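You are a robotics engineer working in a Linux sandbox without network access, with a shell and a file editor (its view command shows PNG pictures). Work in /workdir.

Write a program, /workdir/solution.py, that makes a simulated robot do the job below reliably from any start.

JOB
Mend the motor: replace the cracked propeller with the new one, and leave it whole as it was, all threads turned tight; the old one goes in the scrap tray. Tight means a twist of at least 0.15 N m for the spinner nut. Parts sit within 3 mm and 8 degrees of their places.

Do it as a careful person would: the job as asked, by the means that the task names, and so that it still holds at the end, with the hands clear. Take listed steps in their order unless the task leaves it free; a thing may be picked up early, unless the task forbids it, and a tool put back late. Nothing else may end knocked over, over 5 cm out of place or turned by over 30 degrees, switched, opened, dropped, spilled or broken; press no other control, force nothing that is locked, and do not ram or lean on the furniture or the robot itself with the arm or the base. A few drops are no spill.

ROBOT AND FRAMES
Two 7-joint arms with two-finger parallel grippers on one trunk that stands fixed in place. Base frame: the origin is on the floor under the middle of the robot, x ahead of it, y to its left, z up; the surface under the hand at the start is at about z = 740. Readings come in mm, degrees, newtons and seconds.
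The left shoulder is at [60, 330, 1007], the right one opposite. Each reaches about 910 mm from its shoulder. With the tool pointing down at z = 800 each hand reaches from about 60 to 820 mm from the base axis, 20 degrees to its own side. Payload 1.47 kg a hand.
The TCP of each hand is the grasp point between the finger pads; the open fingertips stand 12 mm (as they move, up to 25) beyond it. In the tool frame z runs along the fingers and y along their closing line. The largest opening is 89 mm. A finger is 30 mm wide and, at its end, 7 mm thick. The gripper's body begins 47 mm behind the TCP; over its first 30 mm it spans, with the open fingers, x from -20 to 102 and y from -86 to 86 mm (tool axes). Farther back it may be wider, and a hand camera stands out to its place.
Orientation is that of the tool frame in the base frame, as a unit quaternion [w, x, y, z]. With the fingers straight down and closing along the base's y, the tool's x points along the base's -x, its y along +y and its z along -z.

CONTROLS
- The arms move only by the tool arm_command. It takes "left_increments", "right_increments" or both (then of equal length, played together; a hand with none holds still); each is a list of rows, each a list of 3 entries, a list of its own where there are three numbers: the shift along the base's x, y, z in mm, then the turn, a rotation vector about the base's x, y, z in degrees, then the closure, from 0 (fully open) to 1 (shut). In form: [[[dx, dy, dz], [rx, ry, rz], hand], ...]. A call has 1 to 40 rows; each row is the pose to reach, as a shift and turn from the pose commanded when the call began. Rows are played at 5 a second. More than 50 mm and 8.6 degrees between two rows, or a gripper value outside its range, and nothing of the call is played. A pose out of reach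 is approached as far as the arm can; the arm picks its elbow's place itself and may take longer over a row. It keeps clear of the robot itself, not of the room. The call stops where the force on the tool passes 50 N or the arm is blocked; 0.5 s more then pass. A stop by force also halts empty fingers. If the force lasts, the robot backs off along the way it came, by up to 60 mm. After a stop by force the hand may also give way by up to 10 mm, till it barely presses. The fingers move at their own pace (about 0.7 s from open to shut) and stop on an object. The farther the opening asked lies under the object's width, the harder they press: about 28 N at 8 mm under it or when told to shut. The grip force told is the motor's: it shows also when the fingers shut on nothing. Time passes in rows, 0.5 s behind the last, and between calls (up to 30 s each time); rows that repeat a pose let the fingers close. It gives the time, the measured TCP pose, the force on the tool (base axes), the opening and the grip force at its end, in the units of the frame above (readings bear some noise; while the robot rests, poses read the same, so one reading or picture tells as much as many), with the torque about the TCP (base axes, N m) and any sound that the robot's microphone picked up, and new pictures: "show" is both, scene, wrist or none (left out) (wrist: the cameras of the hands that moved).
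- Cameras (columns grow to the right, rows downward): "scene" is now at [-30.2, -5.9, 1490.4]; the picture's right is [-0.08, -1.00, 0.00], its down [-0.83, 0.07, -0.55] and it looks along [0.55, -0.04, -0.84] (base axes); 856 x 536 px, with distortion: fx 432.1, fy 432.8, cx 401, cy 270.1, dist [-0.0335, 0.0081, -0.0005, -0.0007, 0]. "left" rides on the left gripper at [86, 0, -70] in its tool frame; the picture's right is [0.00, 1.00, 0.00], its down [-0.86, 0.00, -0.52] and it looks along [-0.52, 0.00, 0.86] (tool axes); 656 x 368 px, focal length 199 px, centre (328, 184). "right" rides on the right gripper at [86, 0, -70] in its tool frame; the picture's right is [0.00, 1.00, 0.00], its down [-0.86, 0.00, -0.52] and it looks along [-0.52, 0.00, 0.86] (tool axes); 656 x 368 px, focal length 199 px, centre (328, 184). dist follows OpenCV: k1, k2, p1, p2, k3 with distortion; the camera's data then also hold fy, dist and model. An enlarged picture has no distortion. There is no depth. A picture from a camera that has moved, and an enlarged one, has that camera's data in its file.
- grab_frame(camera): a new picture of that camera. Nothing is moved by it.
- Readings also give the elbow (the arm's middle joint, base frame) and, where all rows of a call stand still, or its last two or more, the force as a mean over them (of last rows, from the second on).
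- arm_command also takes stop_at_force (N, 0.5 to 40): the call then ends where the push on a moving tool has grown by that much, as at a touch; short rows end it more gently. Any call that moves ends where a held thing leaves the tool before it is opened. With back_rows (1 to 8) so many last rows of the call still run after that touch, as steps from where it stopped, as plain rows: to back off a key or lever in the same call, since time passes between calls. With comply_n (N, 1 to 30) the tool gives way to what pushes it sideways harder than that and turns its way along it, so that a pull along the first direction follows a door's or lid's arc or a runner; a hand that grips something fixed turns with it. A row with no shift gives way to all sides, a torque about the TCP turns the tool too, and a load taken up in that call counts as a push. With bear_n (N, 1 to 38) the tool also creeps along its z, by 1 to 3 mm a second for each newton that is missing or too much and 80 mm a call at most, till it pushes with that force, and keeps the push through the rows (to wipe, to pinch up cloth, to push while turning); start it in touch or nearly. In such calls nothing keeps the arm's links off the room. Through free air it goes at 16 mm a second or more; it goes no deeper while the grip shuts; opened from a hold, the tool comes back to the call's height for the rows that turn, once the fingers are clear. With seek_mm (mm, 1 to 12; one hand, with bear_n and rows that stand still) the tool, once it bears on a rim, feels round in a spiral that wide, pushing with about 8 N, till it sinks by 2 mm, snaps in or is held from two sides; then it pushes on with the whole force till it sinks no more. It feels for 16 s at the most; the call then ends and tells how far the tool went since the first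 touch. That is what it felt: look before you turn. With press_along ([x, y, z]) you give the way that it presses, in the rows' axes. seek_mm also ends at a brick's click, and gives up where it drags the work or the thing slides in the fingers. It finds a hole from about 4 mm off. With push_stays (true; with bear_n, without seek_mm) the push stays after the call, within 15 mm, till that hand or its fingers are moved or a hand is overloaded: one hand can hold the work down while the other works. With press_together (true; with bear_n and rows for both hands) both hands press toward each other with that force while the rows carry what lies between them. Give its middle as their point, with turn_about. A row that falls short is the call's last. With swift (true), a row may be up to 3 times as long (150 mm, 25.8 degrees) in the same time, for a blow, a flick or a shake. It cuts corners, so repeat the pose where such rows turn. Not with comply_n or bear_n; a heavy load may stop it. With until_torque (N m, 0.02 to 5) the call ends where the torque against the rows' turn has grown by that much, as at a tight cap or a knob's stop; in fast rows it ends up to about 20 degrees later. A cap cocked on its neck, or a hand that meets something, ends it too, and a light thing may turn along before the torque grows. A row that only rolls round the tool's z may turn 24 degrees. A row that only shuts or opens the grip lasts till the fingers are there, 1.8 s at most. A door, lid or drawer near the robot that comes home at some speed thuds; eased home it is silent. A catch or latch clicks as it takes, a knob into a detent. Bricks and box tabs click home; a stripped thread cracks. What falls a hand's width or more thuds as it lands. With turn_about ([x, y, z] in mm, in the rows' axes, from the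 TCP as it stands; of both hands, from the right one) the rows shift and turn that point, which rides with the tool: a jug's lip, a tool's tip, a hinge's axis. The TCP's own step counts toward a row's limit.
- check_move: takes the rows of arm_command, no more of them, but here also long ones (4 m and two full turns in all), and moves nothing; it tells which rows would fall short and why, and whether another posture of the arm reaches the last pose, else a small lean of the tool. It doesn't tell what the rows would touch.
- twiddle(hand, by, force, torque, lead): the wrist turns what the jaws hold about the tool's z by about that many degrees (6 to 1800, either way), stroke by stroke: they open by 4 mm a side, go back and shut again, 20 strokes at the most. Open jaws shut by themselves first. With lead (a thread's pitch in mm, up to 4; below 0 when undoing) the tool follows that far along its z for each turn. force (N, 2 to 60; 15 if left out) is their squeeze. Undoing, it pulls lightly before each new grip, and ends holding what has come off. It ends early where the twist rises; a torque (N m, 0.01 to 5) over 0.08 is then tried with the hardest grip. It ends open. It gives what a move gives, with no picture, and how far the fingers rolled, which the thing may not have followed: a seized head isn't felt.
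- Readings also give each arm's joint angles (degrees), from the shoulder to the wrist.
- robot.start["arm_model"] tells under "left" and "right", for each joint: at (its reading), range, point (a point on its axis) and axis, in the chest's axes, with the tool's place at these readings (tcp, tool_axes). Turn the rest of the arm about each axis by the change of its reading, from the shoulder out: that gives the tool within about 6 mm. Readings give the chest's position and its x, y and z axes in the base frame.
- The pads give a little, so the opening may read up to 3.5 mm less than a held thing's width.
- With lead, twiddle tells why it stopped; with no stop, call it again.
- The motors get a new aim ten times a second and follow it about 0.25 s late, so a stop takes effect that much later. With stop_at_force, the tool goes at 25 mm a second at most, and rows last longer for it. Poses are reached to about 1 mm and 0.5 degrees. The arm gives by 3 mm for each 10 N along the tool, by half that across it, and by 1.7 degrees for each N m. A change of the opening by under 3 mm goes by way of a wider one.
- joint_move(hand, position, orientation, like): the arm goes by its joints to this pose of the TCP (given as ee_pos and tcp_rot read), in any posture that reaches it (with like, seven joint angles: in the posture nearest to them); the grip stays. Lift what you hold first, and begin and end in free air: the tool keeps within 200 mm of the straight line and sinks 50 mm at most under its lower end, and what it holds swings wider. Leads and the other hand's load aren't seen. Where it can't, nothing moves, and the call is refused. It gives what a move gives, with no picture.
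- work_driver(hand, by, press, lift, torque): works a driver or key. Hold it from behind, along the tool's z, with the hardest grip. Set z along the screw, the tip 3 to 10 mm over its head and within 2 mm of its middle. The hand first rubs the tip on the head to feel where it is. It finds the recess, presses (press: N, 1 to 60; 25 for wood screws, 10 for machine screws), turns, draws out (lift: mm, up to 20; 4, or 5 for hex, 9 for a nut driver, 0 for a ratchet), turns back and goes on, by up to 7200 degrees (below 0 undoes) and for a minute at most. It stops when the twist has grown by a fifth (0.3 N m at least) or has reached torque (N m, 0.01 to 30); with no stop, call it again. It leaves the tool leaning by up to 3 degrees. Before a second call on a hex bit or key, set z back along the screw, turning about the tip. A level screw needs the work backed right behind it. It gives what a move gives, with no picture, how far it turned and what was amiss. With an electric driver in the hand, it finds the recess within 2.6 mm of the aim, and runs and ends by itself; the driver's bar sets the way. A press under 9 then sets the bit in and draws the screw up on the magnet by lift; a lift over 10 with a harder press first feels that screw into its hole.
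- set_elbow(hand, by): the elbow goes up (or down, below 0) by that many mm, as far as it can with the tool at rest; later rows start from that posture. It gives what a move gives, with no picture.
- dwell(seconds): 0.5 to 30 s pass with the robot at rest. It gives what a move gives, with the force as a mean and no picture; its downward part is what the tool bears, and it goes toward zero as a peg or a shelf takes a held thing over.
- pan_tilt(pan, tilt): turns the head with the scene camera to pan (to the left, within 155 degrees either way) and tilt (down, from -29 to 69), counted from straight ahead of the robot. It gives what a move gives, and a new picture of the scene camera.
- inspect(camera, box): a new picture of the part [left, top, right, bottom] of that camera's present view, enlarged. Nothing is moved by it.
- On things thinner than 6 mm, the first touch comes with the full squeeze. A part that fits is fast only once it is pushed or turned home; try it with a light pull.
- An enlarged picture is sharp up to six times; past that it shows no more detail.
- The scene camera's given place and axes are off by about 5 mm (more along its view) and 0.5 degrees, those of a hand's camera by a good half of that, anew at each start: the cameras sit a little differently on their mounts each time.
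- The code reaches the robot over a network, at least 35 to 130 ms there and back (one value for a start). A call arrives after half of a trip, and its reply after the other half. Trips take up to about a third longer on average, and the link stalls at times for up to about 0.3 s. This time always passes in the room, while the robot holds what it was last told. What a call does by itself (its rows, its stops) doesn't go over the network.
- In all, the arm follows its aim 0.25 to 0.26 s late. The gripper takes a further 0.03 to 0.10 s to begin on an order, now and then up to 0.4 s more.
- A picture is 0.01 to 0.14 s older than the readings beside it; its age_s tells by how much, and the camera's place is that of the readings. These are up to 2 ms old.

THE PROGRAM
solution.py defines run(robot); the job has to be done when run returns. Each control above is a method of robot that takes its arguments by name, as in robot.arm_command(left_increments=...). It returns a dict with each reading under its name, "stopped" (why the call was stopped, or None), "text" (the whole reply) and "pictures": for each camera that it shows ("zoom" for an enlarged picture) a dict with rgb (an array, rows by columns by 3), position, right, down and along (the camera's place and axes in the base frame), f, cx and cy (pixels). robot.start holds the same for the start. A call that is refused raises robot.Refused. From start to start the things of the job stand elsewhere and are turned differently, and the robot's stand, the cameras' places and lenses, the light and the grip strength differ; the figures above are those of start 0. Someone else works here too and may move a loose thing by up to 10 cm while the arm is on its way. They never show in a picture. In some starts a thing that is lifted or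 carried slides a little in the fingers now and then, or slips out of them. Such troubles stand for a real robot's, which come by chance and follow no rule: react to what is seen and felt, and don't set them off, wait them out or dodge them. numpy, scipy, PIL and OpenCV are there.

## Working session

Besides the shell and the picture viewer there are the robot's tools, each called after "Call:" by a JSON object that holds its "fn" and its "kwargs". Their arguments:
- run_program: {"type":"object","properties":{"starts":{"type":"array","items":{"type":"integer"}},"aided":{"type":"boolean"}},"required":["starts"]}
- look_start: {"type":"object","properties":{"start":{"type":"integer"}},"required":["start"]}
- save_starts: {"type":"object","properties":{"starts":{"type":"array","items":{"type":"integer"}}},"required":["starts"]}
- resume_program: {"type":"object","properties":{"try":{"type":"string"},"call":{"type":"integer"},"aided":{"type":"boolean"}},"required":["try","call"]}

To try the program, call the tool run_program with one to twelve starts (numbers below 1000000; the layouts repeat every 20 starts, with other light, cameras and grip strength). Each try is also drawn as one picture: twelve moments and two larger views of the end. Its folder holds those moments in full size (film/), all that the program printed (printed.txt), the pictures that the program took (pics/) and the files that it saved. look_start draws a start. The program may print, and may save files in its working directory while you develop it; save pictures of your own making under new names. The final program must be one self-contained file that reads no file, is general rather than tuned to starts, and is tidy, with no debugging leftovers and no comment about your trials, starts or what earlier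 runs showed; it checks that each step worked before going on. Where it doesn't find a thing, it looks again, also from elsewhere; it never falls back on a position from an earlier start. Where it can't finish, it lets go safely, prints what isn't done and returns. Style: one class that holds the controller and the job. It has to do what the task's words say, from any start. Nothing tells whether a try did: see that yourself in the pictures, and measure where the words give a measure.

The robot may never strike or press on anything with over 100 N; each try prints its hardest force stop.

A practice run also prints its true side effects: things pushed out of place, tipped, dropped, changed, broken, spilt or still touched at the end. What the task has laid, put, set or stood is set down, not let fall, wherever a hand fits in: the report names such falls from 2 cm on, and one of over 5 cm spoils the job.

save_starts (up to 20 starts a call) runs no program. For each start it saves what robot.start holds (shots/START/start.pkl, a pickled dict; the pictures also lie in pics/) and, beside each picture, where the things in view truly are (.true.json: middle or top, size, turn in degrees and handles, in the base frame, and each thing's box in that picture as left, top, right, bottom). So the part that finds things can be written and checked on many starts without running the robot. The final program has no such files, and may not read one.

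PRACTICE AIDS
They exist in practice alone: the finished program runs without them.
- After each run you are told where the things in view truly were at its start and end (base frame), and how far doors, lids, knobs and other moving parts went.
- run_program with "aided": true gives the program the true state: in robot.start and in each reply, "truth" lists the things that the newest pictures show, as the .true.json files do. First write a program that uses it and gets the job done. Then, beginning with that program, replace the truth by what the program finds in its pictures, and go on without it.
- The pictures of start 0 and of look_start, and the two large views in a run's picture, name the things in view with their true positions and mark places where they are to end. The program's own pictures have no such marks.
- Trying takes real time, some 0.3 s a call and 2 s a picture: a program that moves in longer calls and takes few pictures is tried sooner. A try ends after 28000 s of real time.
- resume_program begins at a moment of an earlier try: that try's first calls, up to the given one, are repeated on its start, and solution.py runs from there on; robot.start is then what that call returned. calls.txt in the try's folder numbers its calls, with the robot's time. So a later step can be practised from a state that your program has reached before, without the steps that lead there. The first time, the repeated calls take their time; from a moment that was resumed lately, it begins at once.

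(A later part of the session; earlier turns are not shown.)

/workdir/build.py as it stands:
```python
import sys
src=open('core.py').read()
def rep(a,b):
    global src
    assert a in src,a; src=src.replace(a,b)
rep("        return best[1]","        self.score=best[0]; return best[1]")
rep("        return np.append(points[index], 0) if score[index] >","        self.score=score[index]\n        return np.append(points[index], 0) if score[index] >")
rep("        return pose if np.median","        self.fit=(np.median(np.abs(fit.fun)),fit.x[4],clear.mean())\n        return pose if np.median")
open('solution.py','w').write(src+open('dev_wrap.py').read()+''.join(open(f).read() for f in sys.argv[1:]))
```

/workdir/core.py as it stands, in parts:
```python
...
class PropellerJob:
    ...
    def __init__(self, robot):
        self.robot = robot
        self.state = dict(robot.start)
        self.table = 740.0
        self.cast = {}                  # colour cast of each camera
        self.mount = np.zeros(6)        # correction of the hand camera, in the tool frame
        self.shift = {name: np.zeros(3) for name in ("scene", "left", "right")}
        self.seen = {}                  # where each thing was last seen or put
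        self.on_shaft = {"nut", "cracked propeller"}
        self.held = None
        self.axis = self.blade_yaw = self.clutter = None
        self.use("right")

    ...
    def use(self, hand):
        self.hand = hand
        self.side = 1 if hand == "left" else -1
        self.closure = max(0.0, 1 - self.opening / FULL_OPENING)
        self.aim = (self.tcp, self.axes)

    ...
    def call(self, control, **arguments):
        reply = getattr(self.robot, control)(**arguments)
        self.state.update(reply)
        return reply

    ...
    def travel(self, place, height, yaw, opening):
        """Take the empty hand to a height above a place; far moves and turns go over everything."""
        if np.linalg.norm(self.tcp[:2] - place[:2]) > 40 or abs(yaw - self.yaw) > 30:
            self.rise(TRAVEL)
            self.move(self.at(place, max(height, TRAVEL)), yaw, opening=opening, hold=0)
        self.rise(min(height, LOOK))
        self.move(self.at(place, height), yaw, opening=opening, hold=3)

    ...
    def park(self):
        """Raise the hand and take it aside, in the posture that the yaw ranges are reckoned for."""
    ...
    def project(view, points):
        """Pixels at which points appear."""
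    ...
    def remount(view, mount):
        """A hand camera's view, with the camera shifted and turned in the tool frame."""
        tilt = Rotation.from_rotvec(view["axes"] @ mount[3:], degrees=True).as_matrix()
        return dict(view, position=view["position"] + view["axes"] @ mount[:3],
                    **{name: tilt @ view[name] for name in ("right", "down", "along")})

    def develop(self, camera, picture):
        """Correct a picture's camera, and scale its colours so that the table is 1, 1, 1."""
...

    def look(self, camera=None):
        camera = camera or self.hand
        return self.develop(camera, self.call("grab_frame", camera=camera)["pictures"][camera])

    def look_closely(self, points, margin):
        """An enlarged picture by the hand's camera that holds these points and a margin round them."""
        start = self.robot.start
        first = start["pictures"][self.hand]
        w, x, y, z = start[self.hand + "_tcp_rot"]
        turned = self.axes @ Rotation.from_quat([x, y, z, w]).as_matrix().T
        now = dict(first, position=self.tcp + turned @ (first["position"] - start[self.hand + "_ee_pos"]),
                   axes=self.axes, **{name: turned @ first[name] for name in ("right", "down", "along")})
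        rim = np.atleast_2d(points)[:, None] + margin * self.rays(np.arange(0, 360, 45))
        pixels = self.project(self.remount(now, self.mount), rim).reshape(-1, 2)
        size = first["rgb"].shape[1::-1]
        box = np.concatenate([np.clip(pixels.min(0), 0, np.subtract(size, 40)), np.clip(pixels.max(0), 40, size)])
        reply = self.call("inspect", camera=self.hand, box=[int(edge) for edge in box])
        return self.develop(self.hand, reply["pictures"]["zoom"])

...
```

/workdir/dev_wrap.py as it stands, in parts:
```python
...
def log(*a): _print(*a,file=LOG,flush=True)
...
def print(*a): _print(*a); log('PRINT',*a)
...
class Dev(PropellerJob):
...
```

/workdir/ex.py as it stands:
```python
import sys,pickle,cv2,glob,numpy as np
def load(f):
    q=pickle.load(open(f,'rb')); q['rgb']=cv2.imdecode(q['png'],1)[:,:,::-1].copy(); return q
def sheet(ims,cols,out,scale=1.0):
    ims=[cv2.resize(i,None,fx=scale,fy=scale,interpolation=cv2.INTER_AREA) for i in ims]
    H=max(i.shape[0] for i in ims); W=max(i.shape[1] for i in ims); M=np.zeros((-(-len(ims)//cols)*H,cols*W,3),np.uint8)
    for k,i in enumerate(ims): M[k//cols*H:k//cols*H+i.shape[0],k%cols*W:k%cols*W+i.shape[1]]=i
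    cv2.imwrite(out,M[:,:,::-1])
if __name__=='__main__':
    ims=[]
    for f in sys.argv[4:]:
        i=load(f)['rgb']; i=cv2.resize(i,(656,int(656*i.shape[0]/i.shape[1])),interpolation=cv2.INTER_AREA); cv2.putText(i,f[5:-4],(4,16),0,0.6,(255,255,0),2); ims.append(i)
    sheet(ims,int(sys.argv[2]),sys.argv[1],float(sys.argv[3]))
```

```bash
cd /workdir && sed -n '/STEP fit_new/,$p' runs/015_start104/log.txt | cut -c1-520 | head -40; echo; sed -n '/STEP remove_nut/,$p' runs/015_start112/log.txt | cut -c1-300 | head -34
```

```text
STEP fit_new_propeller
#66 mv  r 286.5 [ 486.9 -242.1  965.3] y-180.1 [0.1 0.1] F [-0.1, 0.0, -0.4] Tz 0.04 o 33.9 0.0 j7 10.5 
#67 mv  r 291.2 [538.5 147.  966.2] y-27.7 [ 0.1 -0.3] F [0.4, 0.1, 0.0] Tz 0.01 o 31.0 0.0 j7 -98.0 
#68 mv  r 292.2 [539.2 166.8 964.9] y-19.9 [-0.1 -0.1] F [0.3, 0.1, 0.1] Tz 0.0 o 31.0 0.0 j7 -107.5 
#69 mv  r 294.0 [540.2 166.5 884.1] y-19.9 [-0.1 -0.1] F [-0.3, -0.5, 0.0] Tz 0.01 o 31.0 0.0 j7 -103.4 
  pic 11 right (368, 656) 199.0
  SEE match new propeller [537.54 166.74 745.7  160.  ] 0.97 ('truth', [538.0, 166.0, 746.0], 159.0, 0) ERR [-0.5  0.7 -0.3] 1.0
#71 mv  r 296.1 [538.2 166.7 870.6] y-20.0 [-0.1 -0.1] F [0.0, -0.6, 0.6] Tz 0.02 o 31.0 0.1 j7 -102.7 
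#72 mv {'stop_at_force': 5} r 298.9 [537.1 166.7 817.9] y-19.9 [-0.1 -0.1] F [-0.2, 0.3, -0.5] Tz -0.03 o 31.0 0.2 j7 -101.6 
#73 mv  r 300.2 [537.1 166.8 818.2] y-19.9 [-0.1 -0.1] F [-0.4, -0.3, 0.1] Tz -0.03 o 31.0 0.1 j7 -101.6 
  pic 12 right (368, 656) 277.3
  SEE match new propeller [536.04 166.74 745.7  -20.  ] 0.97 ('truth', [538.0, 166.0, 746.0], 159.0, 0) ERR [-2.   0.7 -0.3] 1.0
  SEE fit new propeller [537.47 166.36 745.42 -20.46] 0.97 ('truth', [538.0, 166.0, 746.0], 159.0, 0) ERR [-0.5  0.4 -0.6] 0.5
     q [ 0.15 -0.04  1.  ]
#75 mv  r 301.5 [538.3 166.8 817.9] y-20.4 [-0.1 -0.1] F [0.5, 0.4, -1.0] Tz 0.01 o 31.0 0.1 j7 -101.2 
#76 mv {'stop_at_force': 5} r 304.8 [537.9 165.8 768.4] y-20.4 [-0.1 -0.1] F [0.4, -0.8, -0.8] Tz 0.03 o 31.0 0.1 j7 -99.7 
#77 mv  r 306.0 [538.  165.9 766.6] y-20.4 [-0.1 -0.1] F [-0.8, 1.2, 0.6] Tz -0.03 o 31.0 0.1 j7 -99.7 
#78 mv  r 307.1 [536.9 165.8 766.7] y-20.4 [-0.1 -0.1] F [-0.2, -0.1, -0.2] Tz -0.03 o 31.0 0.0 j7 -99.6 
#79 mv  r 308.1 [537.1 167.  766.6] y-20.4 [-0.1 -0.1] F [0.7, -0.2, 0.2] Tz 0.0 o 31.0 0.1 j7 -99.6 
#80 mv  r 309.1 [537.1 167.  766.6] y-20.4 [-0.1 -0.1] F [-0.1, -1.7, 0.8] Tz -0.01 o 31.0 0.0 j7 -99.6 
#81 mv  r 310.3 [538.1 166.  766.5] y-20.4 [0.2 0.3] F [-0.4, -0.5, 0.4] Tz 0.03 o 31.0 0.1 j7 -100.0 
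#82 mv  r 312.4 [538.1 166.  766.4] y-20.4 [0.2 0.3] F [0.0, -0.2, 0.8] Tz -0.04 o 0.0 22.3 j7 -100.0 
#83 mv  r 314.2 [538.1 166.  766.4] y-20.4 [0.2 0.3] F [-0.7, 0.1, 0.1] Tz 0.01 o 30.9 0.0 j7 -100.0 
#84 mv  r 315.8 [537.9 165.5 883.8] y-20.4 [0.1 0.4] F [-0.1, -0.8, -0.4] Tz 0.02 o 30.9 0.1 j7 -102.3 
#85 mv  r 317.2 [536.8 165.9 884.7] y-20.4 [0.2 0.3] F [0.4, 0.0, -0.6] Tz 0.04 o 30.9 0.1 j7 -102.2 
  pic 13 right (368, 656) 199.0
  SEE match new propeller [561.47 217.36 745.7  160.  ] 0.82 ('truth', [563.0, 216.0, 746.0], 158.0, 0) ERR [-1.5  1.4 -0.3] 2.0
#87 mv  r 319.7 [537.3 164.8 963.7] y-20.5 [-0.2  0.2] F [0.3, 0.4, -0.1] Tz -0.02 o 30.9 0.1 j7 -105.7 
#88 mv  r 320.6 [538.3 169.3 965. ] y-20.4 [0.1 0.1] F [0.5, 0.6, -1.2] Tz 0.01 o 30.9 0.1 j7 -108.1 ['right hand out of reach, approached as far as the arm can: row 1 (row 1: the arm is stretched; short by 24.0 mm and 0.0 degrees)']
PRINT Setback: the arm stopped short: out of reach
#89 mv  r 322.2 [538.4 169.2 965.1] y-20.4 [0.1 0.1] F [-0.8, 0.4, -0.8] Tz 0.01 o 40.7 0.0 j7 -108.0 
#90 mv  r 324.9 [513.9 -69.2 965.2] y-90.2 [0. 0.] F [0.2, 0.4, 0.0] Tz 0.02 o 33.8 0.0 j7 -54.4 
#91 mv  r 326.8 [514.5 -69.3 884.2] y-90.0 [-0.  -0.2] F [0.5, -1.6, -0.4] Tz 0.02 o 33.8 0.0 j7 -51.6 
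  pic 14 right (368, 656) 199.0
  SEE match new propeller None 0.50 ('truth', [563.0, 216.0, 746.0], 158.0, 0) 
#93 mv  r 328.7 [514.3 -69.1 964.9] y-90.0 [0. 0.] F [-0.1, -0.5, 0.2] Tz 0.01 o 33.8 0.0 j7 -54.6 
#94 mv  r 331.1 [550.6 156.8 964.2] y-35.0 [-0.   0.1] F [-0.6, 0.6, 0.8] Tz -0.02 o 31.0 0.0 j7 -94.3 ['right hand out of reach, approached as far as the arm can: row 8 (row 8: the arm is stretched; short by 30.0 mm and 7.0 degrees)']
PRINT Setback: the arm stopped short: out of reach
#95 mv  r 332.8 [550.8 156.6 964.2] y-35.0 [-0.   0.1] F [0.5, 0.5, 0.5] Tz -0.02 o 40.6 0.1 j7 -94.2 
#96 mv  r 335.0 [514.1 -69.9 965.1] y-89.9 [ 0.2 -0. ] F [0.6, -0.6, 0.2] Tz 0.01 o 34.1 0.1 j7 -53.2 

STEP remove_nut
#29 mv  r 56.4 [414.1 -70.6 885.3] y-90.2 [0.1 0.2] F [0.1, -0.1, -0.2] Tz -0.03 o 0.2 21.1 j7 -53.6 
#30 mv  r 57.6 [414.2 -69.6 878.4] y-90.2 [0.1 0.2] F [0.2, 0.1, -0.2] Tz -0.02 o 0.2 21.8 j7 -52.8 
#31 mv {'stop_at_force': 3} r 62.3 [413.9 -69.6 861.4] y-90.2 [0.1 0.2] F [-1.2, -0.3, 0.8] Tz -0.01 o 0.2 21.2 j7 -51.3 ["stopped in row 21 (right hand): the force on the tool changed by as much as was asked; the commanded pose now lies on the row's line, as far along as the tool got"]
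#32 mv  r 63.1 [413.5 -70.  884.6] y-90.2 [0.1 0.2] F [-0.1, -0.4, -0.7] Tz 0.01 o 0.2 21.5 j7 -53.4 
#33 mv  r 64.4 [413.8 -69.7 963.9] y-90.2 [0.1 0.2] F [-0.2, 0.6, 0.8] Tz -0.01 o 0.2 21.6 j7 -57.3 
#34 mv  r 67.8 [414.6 -70.3 964.7] y-200.0 [-0.1 -0.2] F [0.7, 0.1, 0.3] Tz -0.03 o 41.3 0.1 j7 51.5 
#35 mv  r 69.6 [414.1 -70.5 884.3] y-199.8 [-0.1 -0.2] F [-0.1, -0.8, -0.3] Tz 0.03 o 41.3 0.1 j7 56.2 
#36 mv {'stop_at_force': 5} r 72.9 [414.1 -70.2 836.7] y-199.8 [-0.1 -0.2] F [0.4, 0.2, 0.2] Tz -0.02 o 41.3 0.1 j7 61.4 
#37 mv  r 74.2 [414.1 -70.3 833.7] y-199.8 [-0.1 -0.2] F [0.0, 0.1, -0.8] Tz -0.01 o 41.3 0.1 j7 61.8 
#38 twiddle {'by': -900, 'force': 25, 'torque': 0.5, 'lead': -1.0} r 139.3 [415.4 -70.  837.1] y-19.6 [-0.3 -0.1] F [0.8, 0.4, 0.1] Tz -0.01 o 38.0 0.0 j7 -114.9 ['fingers rolled: -900.0', 'strokes: 6']
#39 mv  r 143.9 [414.4 -70.  837.4] y-176.4 [-0.2 -0.1] F [-0.5, -0.6, 0.6] Tz -0.03 o 38.0 0.0 j7 36.8 
#40 mv  r 145.5 [413.7 -69.9 837.5] y-200.0 [-0.2 -0.2] F [-0.2, -0.6, -0.1] Tz 0.0 o 38.0 0.0 j7 59.9 
#41 twiddle {'by': -900, 'force': 25, 'torque': 0.5, 'lead': -1.0} r 210.5 [415.7 -69.9 840.6] y-19.8 [-0.7 -0.6] F [0.3, 1.0, 0.5] Tz 0.0 o 38.0 0.1 j7 -114.2 ['fingers rolled: -900.0', 'strokes: 6']
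#42 mv  r 215.1 [414.3 -70.  839.5] y-176.4 [-0.  -0.5] F [-0.4, -0.2, -1.7] Tz 0.05 o 38.0 0.1 j7 36.9 
#43 mv  r 216.7 [414.3 -69.5 839.3] y-199.9 [0.1 0.1] F [0.7, -0.5, -0.4] Tz -0.02 o 38.0 0.0 j7 60.5 
#44 twiddle {'by': -900, 'force': 25, 'torque': 0.5, 'lead': -1.0} r 240.0 [415.1 -69.9 846.1] y50.3 [-0.4 -0.1] F [-0.8, 0.6, 0.0] Tz 0.01 o 25.4 28.0 j7 -172.7 ['fingers rolled: -430.0', 'strokes: 3', 'stopped: it has come off its thread and is still held']
#45 mv  r 241.0 [414.6 -69.5 857.3] y50.3 [-0.4 -0.1] F [0.0, 0.2, -0.6] Tz -0.02 o 25.4 27.8 j7 -170.9 
#46 mv  r 244.6 [346.7 -69.6 858.1] y-55.4 [-0.1 -0.1] F [-0.5, -0.2, 0.1] Tz 0.01 o 0.0 22.9 j7 -69.4 ['stopped in row 15 (right hand): the held thing left the tool; the commanded pose is now the measured one']
PRINT Setback: the nut slipped out of the fingers
#47 mv  r 246.4 [346.9 -69.6 858. ] y-55.4 [0. 0.] F [-0.3, 0.0, 0.1] Tz 0.02 o 40.1 0.1 j7 -69.4 
#48 mv  r 247.2 [347.2 -69.5 884.4] y-55.4 [ 0.2 -0. ] F [1.0, 0.1, 0.4] Tz 0.03 o 40.1 0.0 j7 -66.3 
#49 mv  r 248.4 [347.2 -70.5 963.4] y-55.4 [ 0.2 -0. ] F [0.3, 0.1, -0.2] Tz 0.02 o 40.1 0.0 j7 -63.8 
#50 mv  r 250.1 [415.1 -70.7 965.2] y-90.3 [ 0.3 -0.2] F [-0.2, -0.7, -0.9] Tz 0.0 o 0.0 22.8 j7 -44.8 
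#51 mv  r 251.9 [414.4 -70.7 884.5] y-90.2 [ 0.2 -0.1] F [-0.4, 0.1, 0.1] Tz -0.05 o 0.0 22.5 j7 -54.2 
#52 mv  r 253.1 [413.7 -69.9 878.4] y-90.2 [-0.2 -0. ] F [-0.5, -0.2, 0.3] Tz 0.0 o 0.0 22.4 j7 -56.4 
#53 mv {'stop_at_force': 3} r 258.9 [414.  -70.6 852.5] y-90.2 [-0.2 -0. ] F [0.1, 0.8, -0.5] Tz 0.0 o 0.0 22.1 j7 -61.6 
#54 mv  r 259.7 [413.6 -69.2 885.1] y-90.2 [-0.1  0.1] F [0.0, -0.2, -0.5] Tz -0.02 o 0.0 23.1 j7 -54.7 
PRINT Setback: no nut is felt on the shaft
#55 mv  r 261.5 [414.6 -69.7 885. ] y-90.2 [-0.1  0.1] F [-1.0, 1.2, 0.1] Tz 0.01 o 39.8 0.0 j7 -55.1 
#56 mv  r 262.9 [414.6 -69.7 885. ] y-90.2 [-0.1  0.1] F [-0.2, -0.2, -0.4] Tz 0.01 o 0.0 22.9 j7 -55.1 
#57 mv  r 264.1 [414.1 -70.6 878.8] y-90.2 [-0.1  0.1] F [0.1, 0.3, -0.1] Tz 0.0 o 0.0 22.5 j7 -56.2 
#58 mv {'stop_at_force': 3} r 269.9 [413.9 -71.  852.2] y-90.2 [-0.1  0.1] F [-0.9, 0.9, 0.3] Tz 0.01 o 0.0 22.5 j7 -62.2 
#59 mv  r 270.7 [414.6 -70.3 884. ] y-90.2 [-0.1  0.2] F [0.7, 0.0, -0.4] Tz 0.01 o 0.0 22.5 j7 -55.3 
```

View /workdir/runs/015_start112/film.png

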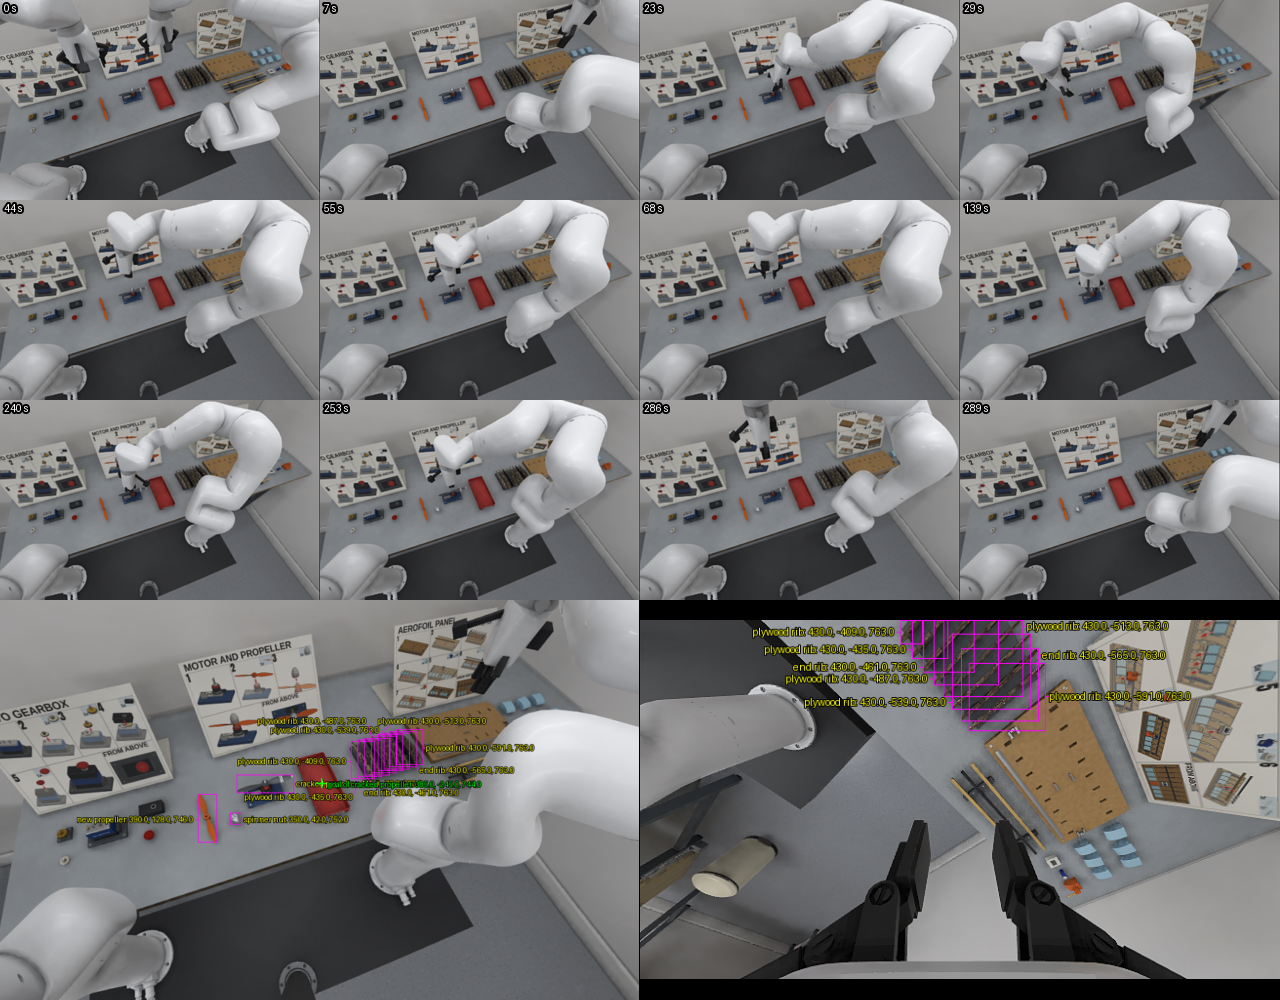

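```bash
cd /workdir && grep END runs/015_start112/log.txt; sed -n 40,52p runs/015_start112/calls.txt | cut -c1-150; python3 - <<'E'
import json,glob,numpy as np
for k in range(20):
    T={}
    for f in glob.glob(f'shots/{k}/pics/*.true.json'):
        d=json.load(open(f))
        for o in (d if isinstance(d,list) else d.get('things',d.get('truth',[]))): T[o['name']]=o
    out=[]
    for n in('spinner nut','scrap tray','new propeller'):
        c=T.get(n,{}).get('centre')
        out.append('%s L%d R%d'%(c[:2],np.hypot(c[0]-60,c[1]-330),np.hypot(c[0]-60,c[1]+330)) if c else 'None')
    print(k,' | '.join(out))
print(T['spinner nut'])
E
cat > exp11.py <<'E'

def run(robot):
    j=Dev(robot); j.use('right'); j.tag='lying'
    j.look('scene')
    c=np.array([350,42,752.])
    for yaw,h in ((0,145),(-90,145),(-90,80),(-180,80),(0,80),(-45,80)):
        j.travel(c,h,yaw,44); j.look(); j.look_closely(c,45)
    log(j.truth['spinner nut'])
    j.park(); j.look('scene')
E
python3 build.py exp11.py
```

```text
END [('new propeller', [390.0, 128.0, 746.0], -174.0, 0), ('spinner nut', [350.0, 42.0, 752.0], -63.0, 101), ('cracked propeller', [415.0, -70.0, 800.0], -90.0, 0), ('scrap tray', [385.0, -245.0, 752.0], -90.0, 0)]
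40 145.5 s arm_command
41 210.5 s twiddle
42 215.1 s arm_command
43 216.7 s arm_command
44 240.0 s twiddle
45 241.0 s arm_command
46 244.6 s arm_command
47 246.4 s arm_command
48 247.2 s arm_command
49 248.4 s arm_command
50 250.1 s arm_command
51 251.9 s arm_command
52 253.1 s arm_command
0 [465.0, -20.0] L535 R510 | [435.0, -195.0] L645 R398 | [425.0, 166.0] L400 R615
1 [465.0, -70.0] L569 R481 | [435.0, -245.0] L686 R384 | [476.0, 55.0] L498 R566
2 [465.0, 80.0] L475 R576 | [435.0, -95.0] L566 R442 | [495.0, 245.0] L443 R721
3 [515.0, -20.0] L574 R550 | [485.0, -195.0] L675 R445 | [636.0, 132.0] L609 R738
4 [515.0, -70.0] L605 R524 | [485.0, -245.0] L715 R433 | [538.0, 166.0] L505 R688
5 [465.0, -20.0] L535 R510 | [435.0, -195.0] L645 R398 | [368.0, 100.0] L384 R528
6 [515.0, 30.0] L545 R580 | [485.0, -145.0] L637 R463 | [565.0, 208.0] L519 R737
7 [415.0, -20.0] L498 R471 | [385.0, -195.0] L617 R351 | [483.0, -37.0] L560 R514
8 [465.0, 30.0] L504 R541 | [435.0, -145.0] L605 R418 | [561.0, 35.0] L581 R619
9 [515.0, -120.0] L639 R501 | [485.0, -295.0] L755 R426 | [418.0, -149.0] L598 R401
10 [415.0, -20.0] L498 R471 | [385.0, -195.0] L617 R351 | [323.0, 150.0] L318 R547
11 [515.0, 80.0] L519 R612 | [485.0, -95.0] L601 R485 | [519.0, 318.0] L459 R794
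12 [415.0, -70.0] L534 R440 | [385.0, -245.0] L660 R335 | [390.0, 128.0] L386 R564
13 [415.0, -70.0] L534 R440 | [385.0, -245.0] L660 R335 | [440.0, -163.0] L622 R415
14 [515.0, -70.0] L605 R524 | [485.0, -245.0] L715 R433 | [371.0, -32.0] L477 R430
15 [415.0, -120.0] L573 R412 | [385.0, -295.0] L704 R326 | [349.0, 61.0] L394 R486
16 [415.0, 30.0] L464 R505 | [323.0, 17.0] L408 R435 | [304.0, 197.0] L277 R580
17 [515.0, -20.0] L574 R550 | [485.0, -195.0] L675 R445 | [396.0, 44.0] L441 R502
18 [415.0, -20.0] L498 R471 | [385.0, -195.0] L617 R351 | [447.0, 199.0] L408 R655
19 [565.0, 30.0] L587 R620 | [535.0, -145.0] L671 R509 | [456.0, 158.0] L431 R628
{'name': 'spinner nut', 'centre': [565.0, 30.0, 822.0], 'size': [26.0, 26.0, 31.0], 'yaw': -90.0, 'tilt': 0, 'foot_top_z': [806.0, 837.0], 'box': [246, 187, 262, 203]}
```

Call:
{"fn": "resume_program", "kwargs": {"try": "015_start112", "call": 49, "aided": true}}

```text
start 112: the program crashed; ended at 254 s after 5 calls; force stops 0; side effects: none; picture: runs/016_start112/film.png
truly, at the start (base frame, mm): new propeller middle [390.0, 128.0, 746.0], turned -174.0 degrees; spinner nut middle [415.0, -70.0, 822.0], turned -90.0 degrees; cracked propeller middle [415.0, -70.0, 800.0], turned -90.0 degrees; scrap top [385.0, -245.0, 744.0], turned -90.0 degrees; scrap tray middle [385.0, -245.0, 752.0], turned -90.0 degrees; plywood rib middle [430.0, -409.0, 763.0], turned -90.0 degrees; plywood rib middle [430.0, -435.0, 763.0], turned -90.0 degrees; end rib middle [430.0, -461.0, 763.0], turned -90.0 degrees; leaflet middle [715.0, -135.0, 873.0], turned -88.0 degrees; gear cover middle [470.0, 285.0, 751.0], turned -90.0 degrees; plywood rib middle [430.0, -487.0, 763.0], turned -90.0 degrees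; servo wheel middle [385.0, 300.0, 745.0], turned -90.0 degrees; plywood rib middle [430.0, -513.0, 763.0], turned -90.0 degrees
truly, at the end (base frame, mm): new propeller middle [390.0, 128.0, 746.0], turned -174.0 degrees; spinner nut middle [211.0, 2.0, 752.0], turned -102.0 degrees; cracked propeller middle [415.0, -70.0, 800.0], turned -90.0 degrees; scrap top [385.0, -245.0, 744.0], turned -90.0 degrees; servo wheel middle [385.0, 300.0, 745.0], turned -90.0 degrees; gear cover middle [470.0, 285.0, 751.0], turned -90.0 degrees; scrap tray middle [385.0, -245.0, 752.0], turned -90.0 degrees; leaflet middle [715.0, -135.0, 873.0], turned -88.0 degrees
Traceback (most recent call last):
  File "solution.py", line 918, in run
    j.travel(c,h,yaw,44); j.look(); j.look_closely(c,45)
                                    ~~~~~~~~~~~~~~^^^^^^
  File "solution.py", line 341, in look_closely
    first = start["pictures"][self.hand]
            ~~~~~~~~~~~~~~~~~^^^^^^^^^^^
KeyError: 'right'
```

```bash
cd /workdir && python3 - <<'E'
s=open('core.py').read()
old=s[s.index("    def look(self, camera=None):"):s.index("        rim = np.atleast_2d(points)")]
new='''    def look(self, camera=None):
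        camera = camera or self.hand
        view = self.develop(camera, self.call("grab_frame", camera=camera)["pictures"][camera])
        self.last_view[camera] = view
        return view

    def look_closely(self, points, margin):
        """An enlarged picture by the hand's camera that holds these points and a margin round them."""
        last = self.last_view.get(self.hand) or self.look()
        turned = self.axes @ last["axes"].T
        now = dict(last, position=self.tcp + turned @ (last["position"] - last["tcp"]),
                   **{name: turned @ last[name] for name in ("right", "down", "along")})
'''
s=s.replace(old,new)
s=s.replace("pixels = self.project(self.remount(now, self.mount), rim).reshape(-1, 2)","pixels = self.project(now, rim).reshape(-1, 2)")
s=s.replace('size = first["rgb"].shape[1::-1]','size = last["rgb"].shape[1::-1]')
s=s.replace("        self.cast = {}  ","        self.last_view = {}\n        self.cast = {}  ")
open('core.py','w').write(s)
E
cat > exp11.py <<'E'

def run(robot):
    j=Dev(robot); j.use('right'); j.tag='lying'
    j.park()
    for k in range(24):
        j.call('grab_frame',camera='scene'); t=j.truth['spinner nut']; log('NUT',j.state['t'],t['centre'],t['yaw'],t['tilt'])
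        j.call('dwell',seconds=1 if k<16 else 8)
    j.look('scene')
    t=j.truth['spinner nut']; c=np.array(t['centre'])
    for yaw,h in ((0,145),(-90,145),(-90,80),(-180,80),(0,80),(-45,80)):
        j.travel(c,h,yaw,44); j.look(); j.look_closely(c,45)
    log(j.truth['spinner nut'])
E
python3 build.py exp11.py
```

```text
(no output)
```

Call:
{"fn": "resume_program", "kwargs": {"try": "015_start112", "call": 49, "aided": true}}

```text
start 112: the program ran to its end; ended at 390 s after 79 calls; force stops 0; side effects: none; picture: runs/017_start112/film.png
truly, at the start (base frame, mm): new propeller middle [390.0, 128.0, 746.0], turned -174.0 degrees; spinner nut middle [415.0, -70.0, 822.0], turned -90.0 degrees; cracked propeller middle [415.0, -70.0, 800.0], turned -90.0 degrees; scrap top [385.0, -245.0, 744.0], turned -90.0 degrees; scrap tray middle [385.0, -245.0, 752.0], turned -90.0 degrees; plywood rib middle [430.0, -409.0, 763.0], turned -90.0 degrees; plywood rib middle [430.0, -435.0, 763.0], turned -90.0 degrees; end rib middle [430.0, -461.0, 763.0], turned -90.0 degrees; leaflet middle [715.0, -135.0, 873.0], turned -88.0 degrees; gear cover middle [470.0, 285.0, 751.0], turned -90.0 degrees; plywood rib middle [430.0, -487.0, 763.0], turned -90.0 degrees; servo wheel middle [385.0, 300.0, 745.0], turned -90.0 degrees; plywood rib middle [430.0, -513.0, 763.0], turned -90.0 degrees
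truly, at the end (base frame, mm): new propeller middle [390.0, 128.0, 746.0], turned -174.0 degrees; spinner nut middle [211.0, 2.0, 752.0], turned -102.0 degrees; cracked propeller middle [415.0, -70.0, 800.0], turned -90.0 degrees; scrap top [385.0, -245.0, 744.0], turned -90.0 degrees; scrap tray middle [385.0, -245.0, 752.0], turned -90.0 degrees; servo wheel middle [385.0, 300.0, 745.0], turned -90.0 degrees; gear cover middle [470.0, 285.0, 751.0], turned -90.0 degrees
```

```bash
cd /workdir && grep -E "NUT|name" runs/017_start112/log.txt; python3 ex.py tmp/a.png 3 0.7 runs/017_start112/d00[1-9]*.pkl runs/017_start112/d01[1-3]*.pkl; ls runs/017_start112
```

```text
NUT 252.5 [211.0, 2.0, 752.0] -102.0 106
NUT 254.2 [211.0, 2.0, 752.0] -102.0 106
NUT 256.0 [211.0, 2.0, 752.0] -102.0 106
NUT 257.7 [211.0, 2.0, 752.0] -102.0 106
NUT 259.5 [211.0, 2.0, 752.0] -102.0 106
NUT 261.2 [211.0, 2.0, 752.0] -102.0 106
NUT 262.9 [211.0, 2.0, 752.0] -102.0 106
NUT 264.7 [211.0, 2.0, 752.0] -102.0 106
NUT 266.4 [211.0, 2.0, 752.0] -102.0 106
NUT 268.2 [211.0, 2.0, 752.0] -102.0 106
NUT 269.9 [211.0, 2.0, 752.0] -102.0 106
NUT 271.6 [211.0, 2.0, 752.0] -102.0 106
NUT 273.4 [211.0, 2.0, 752.0] -102.0 106
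NUT 275.1 [211.0, 2.0, 752.0] -102.0 106
NUT 276.9 [211.0, 2.0, 752.0] -102.0 106
NUT 278.6 [211.0, 2.0, 752.0] -102.0 106
NUT 280.4 [211.0, 2.0, 752.0] -102.0 106
NUT 289.3 [211.0, 2.0, 752.0] -102.0 106
NUT 298.0 [211.0, 2.0, 752.0] -102.0 106
NUT 306.8 [211.0, 2.0, 752.0] -102.0 106
NUT 315.5 [211.0, 2.0, 752.0] -102.0 106
NUT 324.2 [211.0, 2.0, 752.0] -102.0 106
NUT 333.0 [211.0, 2.0, 752.0] -102.0 106
NUT 341.8 [211.0, 2.0, 752.0] -102.0 106
{'name': 'spinner nut', 'centre': [211.0, 2.0, 752.0], 'size': [26.0, 26.0, 31.0], 'yaw': -102.0, 'tilt': 106, 'foot_top_z': [730.0, 773.0]}
calls.txt
d001_lying_scene.pkl
d002_lying.pkl
d003_lying.pkl
d004_lying.pkl
d005_lying.pkl
d006_lying.pkl
d007_lying.pkl
d008_lying.pkl
d009_lying.pkl
d010_lying.pkl
d011_lying.pkl
d012_lying.pkl
d013_lying.pkl
film
film.png
log.txt
pics
printed.txt
solution.py
```

View /workdir/tmp/a.png

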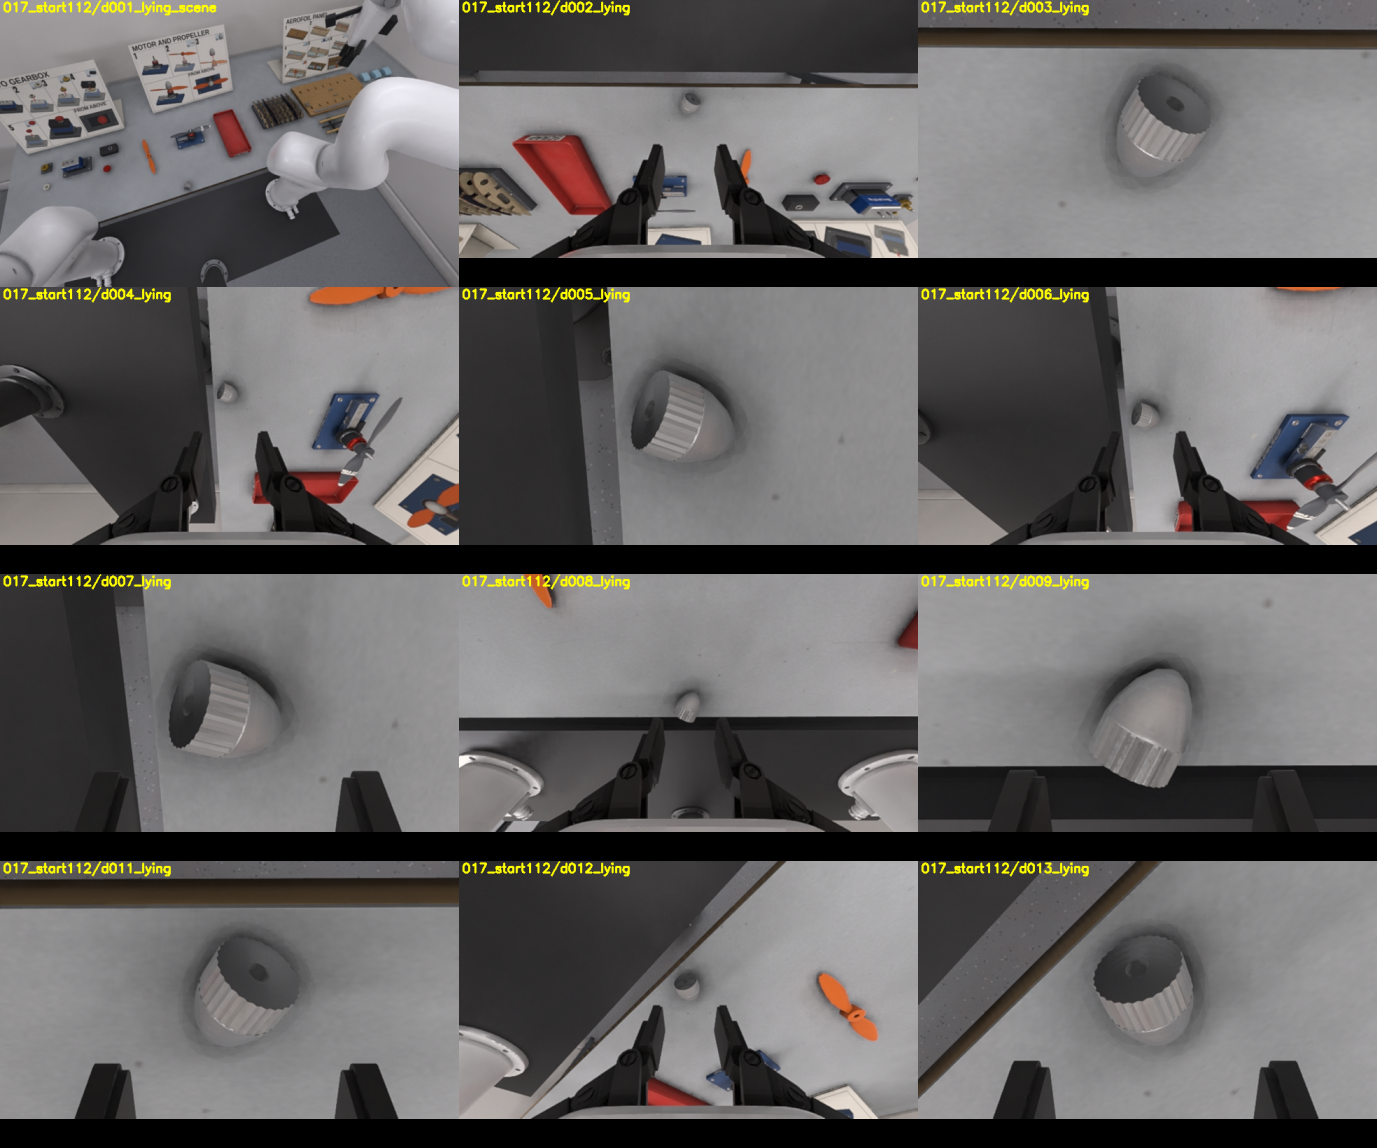

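```bash
cd /workdir && for r in runs/015_*; do echo "$r $(grep AXIS $r/log.txt | sed 's/.*ERR/ERR/') grip $(grep -E 'seek_mm.: 4' $r/log.txt | tail -1 | sed -E 's/.* o ([0-9.]+ [0-9.]+).*first touch: (\[[^]]*\]).*/\1 \2/') | $(grep -E "twiddle .'by': 1080" $r/log.txt | sed -E 's/.*\] y.*rolled: ([0-9.]+).*strokes: [0-9]+(.*)/\1\2/' | tr '\n' ' ' | cut -c1-90) | top $(grep -E "stop_at_force': 3" $r/log.txt | tail -1 | sed -E 's/.*\[([^]]*)\] y.*/\1/') | $(grep -c 'seek_mm' $r/log.txt)"; done; grep -h "SEE" runs/015_*/log.txt | awk '{k=$2" "$3; n[k]++} /None/{m[k]++} END{for(k in n) print k,n[k],m[k]}'; grep -h "SEE.*None" runs/015_*/log.txt | cut -c1-120
```

```text
runs/015_start100 ERR', array([-0.37,  0.65])) grip 25.4 28.1 [-0.2, -0.2, -0.6] | 1080.0'] 1046.0', 'stopped: the twist at the wrist rose to the torque asked for']  | top 465.2 -19.8 861.4 | 2
runs/015_start101 ERR', array([-0.04,  0.67])) grip 25.0 27.8 [-0.1, -0.4, -3.0] | 1080.0'] 1046.0', 'stopped: the twist at the wrist rose to the torque asked for']  | top 464.3 -68.8 861.5 | 1
runs/015_start102 ERR', array([-0.35,  0.37])) grip 25.0 22.8 [-0.3, 0.2, -2.2] | 1080.0'] 1053.0', 'stopped: the twist at the wrist rose to the torque asked for']  | top 464.7  79.7 861.4 | 1
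runs/015_start103 ERR', array([-0.17,  0.08])) grip 25.1 27.3 [-0.7, 0.3, -3.7] | 1080.0'] 1045.0', 'stopped: the twist at the wrist rose to the torque asked for']  | top 514.4 -18.8 861.5 | 1
runs/015_start104 ERR', array([-0.59,  0.47])) grip  |  | top  487.6 -242.2  770.3 | 0
runs/015_start105 ERR', array([-0.76,  0.12])) grip 25.2 23.3 [0.2, 0.0, -3.6] | 1080.0'] 1043.0', 'stopped: the twist at the wrist rose to the torque asked for']  | top 464.6 -19.2 861.5 | 1
runs/015_start106 ERR', array([-0.31,  0.44])) grip 25.5 28.0 [-1.9, 0.0, -4.0] | 1080.0'] 1041.0', 'stopped: the twist at the wrist rose to the torque asked for']  | top 515.3  29.6 861.7 | 2
runs/015_start107 ERR', array([-0.32,  0.26])) grip 25.0 27.9 [0.0, -0.2, -1.0] | 1080.0'] 1056.0', 'stopped: the twist at the wrist rose to the torque asked for']  | top 413.6 -19.5 861.7 | 1
runs/015_start108 ERR', array([-0.14, -0.17])) grip 25.1 28.0 [-0.3, 0.1, -0.5] | 1080.0'] 1045.0', 'stopped: the twist at the wrist rose to the torque asked for']  | top 464.8  29.3 861.4 | 2
runs/015_start109 ERR', array([-0.21, -0.1 ])) grip 25.6 28.5 [-0.3, -0.2, -0.7] | 1080.0'] 1080.0'] 1.0', 'stopped: the twist at the wrist rose to the torque asked for']  | top  515.1 -119.7  861.5 | 2
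runs/015_start110 ERR', array([-0.31, -0.08])) grip 25.0 25.8 [0.1, 0.1, -2.3] | 1080.0'] 1042.0', 'stopped: the twist at the wrist rose to the torque asked for']  | top 415.7 -19.5 861.4 | 1
runs/015_start112 ERR', array([-0.82, -0.17])) grip  |  | top 413.7 -70.4 853.8 | 0
match tray 23 
fit nut 10 
fit new 58 
match stand 24 
match cracked 11 
find nut 23 1
match new 85 3
  SEE find nut None 0.02 ('truth', [360.0, 22.0, 755.0], 162.0, 0) 
  SEE match new propeller None 0.50 ('truth', [563.0, 216.0, 746.0], 158.0, 0) 
  SEE match new propeller None 0.50 ('truth', [563.0, 216.0, 746.0], 158.0, 0) 
  SEE match new propeller None 0.50 ('truth', [563.0, 216.0, 746.0], 158.0, 0) 
```

```bash
cd /workdir && cat kin.py | head -60; python3 - <<'E'
import pickle
S=pickle.load(open('shots/0/start.pkl','rb'))
m=S['arm_model']['right']
for j in m['joints'] if 'joints' in m else m: print(j if not isinstance(j,str) else (j,m[j]))
print(m.get('tcp'))
E
```

```text
import numpy as np, pickle
from scipy.spatial.transform import Rotation as Rot
from scipy.optimize import least_squares
DOWN = np.array([[-1.,0,0],[0,1,0],[0,0,-1]])
def down(yaw): return Rot.from_euler('z',yaw,degrees=True).as_matrix()@DOWN
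def fk(m,q,chest=np.array([0,0,1006.8])):
    R=np.eye(3); t=np.zeros(3); pts=[]
    for a,p,ax,v in zip(m['at'],m['point'],m['axis'],q):
        p=np.array(p); pts.append(R@p+t+chest)
        Ri=Rot.from_rotvec(np.array(ax)/np.linalg.norm(ax)*np.radians(v-a)).as_matrix()
        t=t+R@(p-Ri@p); R=R@Ri
    return R@m['tcp']+t+chest, R@np.array(m['tool_axes']).T, np.array(pts)
def ik(m,P,R,q0,w=0.02):
    def f(q):
        p,r,_=fk(m,q)
        return np.r_[p-P,Rot.from_matrix(r@R.T).as_rotvec(degrees=True)*5,w*(q-q0)]
    rg=np.array(m['range'])
    return least_squares(f,np.clip(q0,rg[:,0]+1,rg[:,1]-1),bounds=(rg[:,0],rg[:,1])).x
if __name__=='__main__':
    for s in range(20):
        d=pickle.load(open(f'shots/{s}/start.pkl','rb'))
        print(s,np.round(d['left_joint angles']).astype(int),np.round(d['right_joint angles']).astype(int),np.round(d['right_elbow']),d['head pan, tilt'],d['chest position'])
    d=pickle.load(open('shots/0/start.pkl','rb'))
    for h,s in(('left',1),('right',-1)):
        m=d['arm_model'][h]
        for P,y in [([450,0,900],90*s),([330,430*s,1100],90*s),([280,560*s,1100],90*s),([300,520*s,1050],60*s)]:
            q0=np.array(m['at']); q0[6]=-70
            q=ik(m,np.array(P),down(y),q0); print(h,P,y,q.round(),fk(m,q)[2][3].round())
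('at', [63.98, -30.12, -25.09, 119.68, -12.31, 88.08, -137.65])
('range', [[-175.0, 175.0], [-116.0, 118.0], [-175.0, 175.0], [-3.0, 181.0], [-175.0, 175.0], [-95.0, 178.0], [-175.0, 175.0]])
('point', [[60.0, -330.0, 0.0], [60.0, -330.0, 0.0], [-4.5, -462.1, 253.4], [33.5, -434.9, 277.3], [299.5, -214.9, 341.5], [299.5, -214.9, 341.5], [355.7, -163.7, 244.5]])
('axis', [[0.0, 0.0, 1.0], [-0.8986, 0.4387, 0.0], [-0.2202, -0.451, 0.865], [-0.6528, 0.727, 0.2128], [0.7387, 0.6732, -0.0335], [-0.6736, 0.7391, -0.0003], [0.0002, -0.0002, -1.0]])
('slides', [False, False, False, False, False, False, False])
('tcp', [355.8, -163.7, 94.7])
('tool_axes', [[-1.0, 0.0, -0.0002], [0.0, 1.0, -0.0002], [0.0002, -0.0002, -1.0]])
[355.8, -163.7, 94.7]
```

```bash
cd /workdir && f=$(grep -l "SEE find nut None" runs/015_*/log.txt); echo $f; sed -n '/STEP refit/,$p' $f | cut -c1-170 | head -22; grep -A8 "fingers rolled: -4" $f | cut -c1-150
```

```text
runs/015_start103/log.txt
STEP refit_nut
#100 mv  l 336.1 [516.4 -19.3 964.4] y90.2 [0.  0.2] F [-0.3, 0.5, -0.1] Tz -0.02 o 33.9 0.1 j7 -51.2 
#101 mv  l 337.5 [416.  -20.3 966.7] y90.2 [-0.1  0.1] F [0.6, -0.6, 0.2] Tz 0.04 o 44.0 0.0 j7 -44.6 
#102 mv  l 339.2 [414.9 -18.1 884.8] y90.2 [0. 0.] F [0.0, -0.8, -0.2] Tz 0.02 o 44.0 0.1 j7 -43.9 
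  pic 15 left (368, 656) 199.0
  SEE find nut [415.6 -17.9 739.9   0. ] 0.31 ('truth', [416.0, -19.0, 755.0], 161.0, 0) ERR [ -0.4   1.1 -15.1] 19.0
#104 mv  l 340.4 [415.6 -18.4 870.9] y90.2 [0.  0.2] F [0.4, -0.1, 0.0] Tz 0.01 o 44.0 0.2 j7 -43.8 
#105 mv {'stop_at_force': 5} l 343.1 [416.2 -17.6 818. ] y90.2 [0. 0.] F [-0.8, 0.6, 0.2] Tz 0.01 o 44.0 0.0 j7 -42.8 
#106 mv  l 344.3 [416.2 -17.5 817.8] y90.2 [0.  0.2] F [-1.0, 0.4, -0.2] Tz -0.02 o 44.0 0.2 j7 -42.8 
  pic 16 left (368, 656) 787.2
  SEE find nut None 0.02 ('truth', [360.0, 22.0, 755.0], 162.0, 0) 
#108 mv  l 345.7 [415.3 -15.3 885.7] y90.2 [-0.1  0.1] F [-0.7, 1.2, -0.2] Tz -0.01 o 44.0 0.0 j7 -44.1 
#109 mv  l 347.1 [415.3 -16.1 885.3] y90.2 [0.  0.2] F [0.5, 0.1, -0.8] Tz 0.0 o 44.0 0.0 j7 -44.0 
  pic 17 left (368, 656) 199.0
  SEE find nut [360.1  22.6 739.9   0. ] 0.32 ('truth', [360.0, 22.0, 755.0], 162.0, 0) ERR [  0.1   0.6 -15.1] 18.0
#111 mv  l 348.8 [412.2 -19.  964.5] y89.7 [0. 0.] F [0.7, 0.0, 0.5] Tz -0.01 o 44.0 0.1 j7 -44.8 
#112 mv  l 349.9 [360.8  20.8 964.5] y89.7 [0. 0.] F [-0.4, 0.6, 0.1] Tz -0.02 o 44.0 0.1 j7 -45.7 
#113 mv  l 351.7 [358.6  21.8 884.8] y89.7 [0.2 0. ] F [0.5, 0.4, -0.3] Tz -0.02 o 44.0 0.2 j7 -44.7 
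  pic 18 left (368, 656) 199.0
  SEE find nut [360.1  24.1 739.9   0. ] 0.30 ('truth', [360.0, 22.0, 755.0], 162.0, 0) ERR [  0.1   2.1 -15.1] 18.0
#115 mv  l 352.8 [358.9  24.4 869.6] y89.7 [ 0.1 -0.1] F [-0.5, 0.0, 0.8] Tz 0.0 o 44.0 0.0 j7 -44.7 
#116 mv {'stop_at_force': 5} l 355.6 [360.9  24.1 817.1] y89.7 [ 0.1 -0.1] F [0.7, 0.9, 0.3] Tz -0.02 o 44.0 0.0 j7 -43.3 
#53 twiddle {'by': -900, 'force': 25, 'torque': 0.5, 'lead': -1.0} l 248.4 [514.4 -20.  845.3] y330.3 [-0.1  0.2] F [-0.3, 0.5, -1.0] Tz -0.01 o 25.7 
#54 mv  l 249.4 [514.3 -19.4 858.2] y330.3 [-0.1  0.2] F [-0.2, 0.1, 0.0] Tz 0.0 o 25.7 27.6 j7 176.0 
#55 mv  l 254.0 [450.5 -19.9 859.3] y175.5 [0.1 0.1] F [0.4, 0.5, -0.8] Tz 0.01 o 25.3 27.3 j7 35.5 
#56 mv  l 257.2 [415.6 -19.5 858.1] y90.3 [-0.2  0. ] F [0.6, -0.4, 0.7] Tz 0.0 o 25.3 27.7 j7 -44.0 
#57 mv  l 259.1 [414.3 -18.5 786.5] y90.3 [-0.2  0. ] F [-0.7, 0.3, -0.3] Tz 0.0 o 25.3 28.0 j7 -43.9 
#58 mv {'stop_at_force': 3} l 262.8 [415.6 -19.4 767.4] y90.3 [-0.1  0.1] F [-0.1, 0.0, 1.1] Tz 0.03 o 25.3 27.7 j7 -43.7 ["stopped in row 16 (left ha
#59 mv  l 264.6 [415.5 -19.4 767.4] y90.3 [-0.2  0. ] F [-1.0, -0.3, -0.2] Tz 0.01 o 38.8 0.1 j7 -43.7 
#60 mv  l 265.9 [415.1 -18.  885.6] y90.4 [-0.1  0.1] F [-0.6, -0.2, 0.0] Tz 0.02 o 38.8 0.1 j7 -44.5 
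STEP scrap_old_propeller
```

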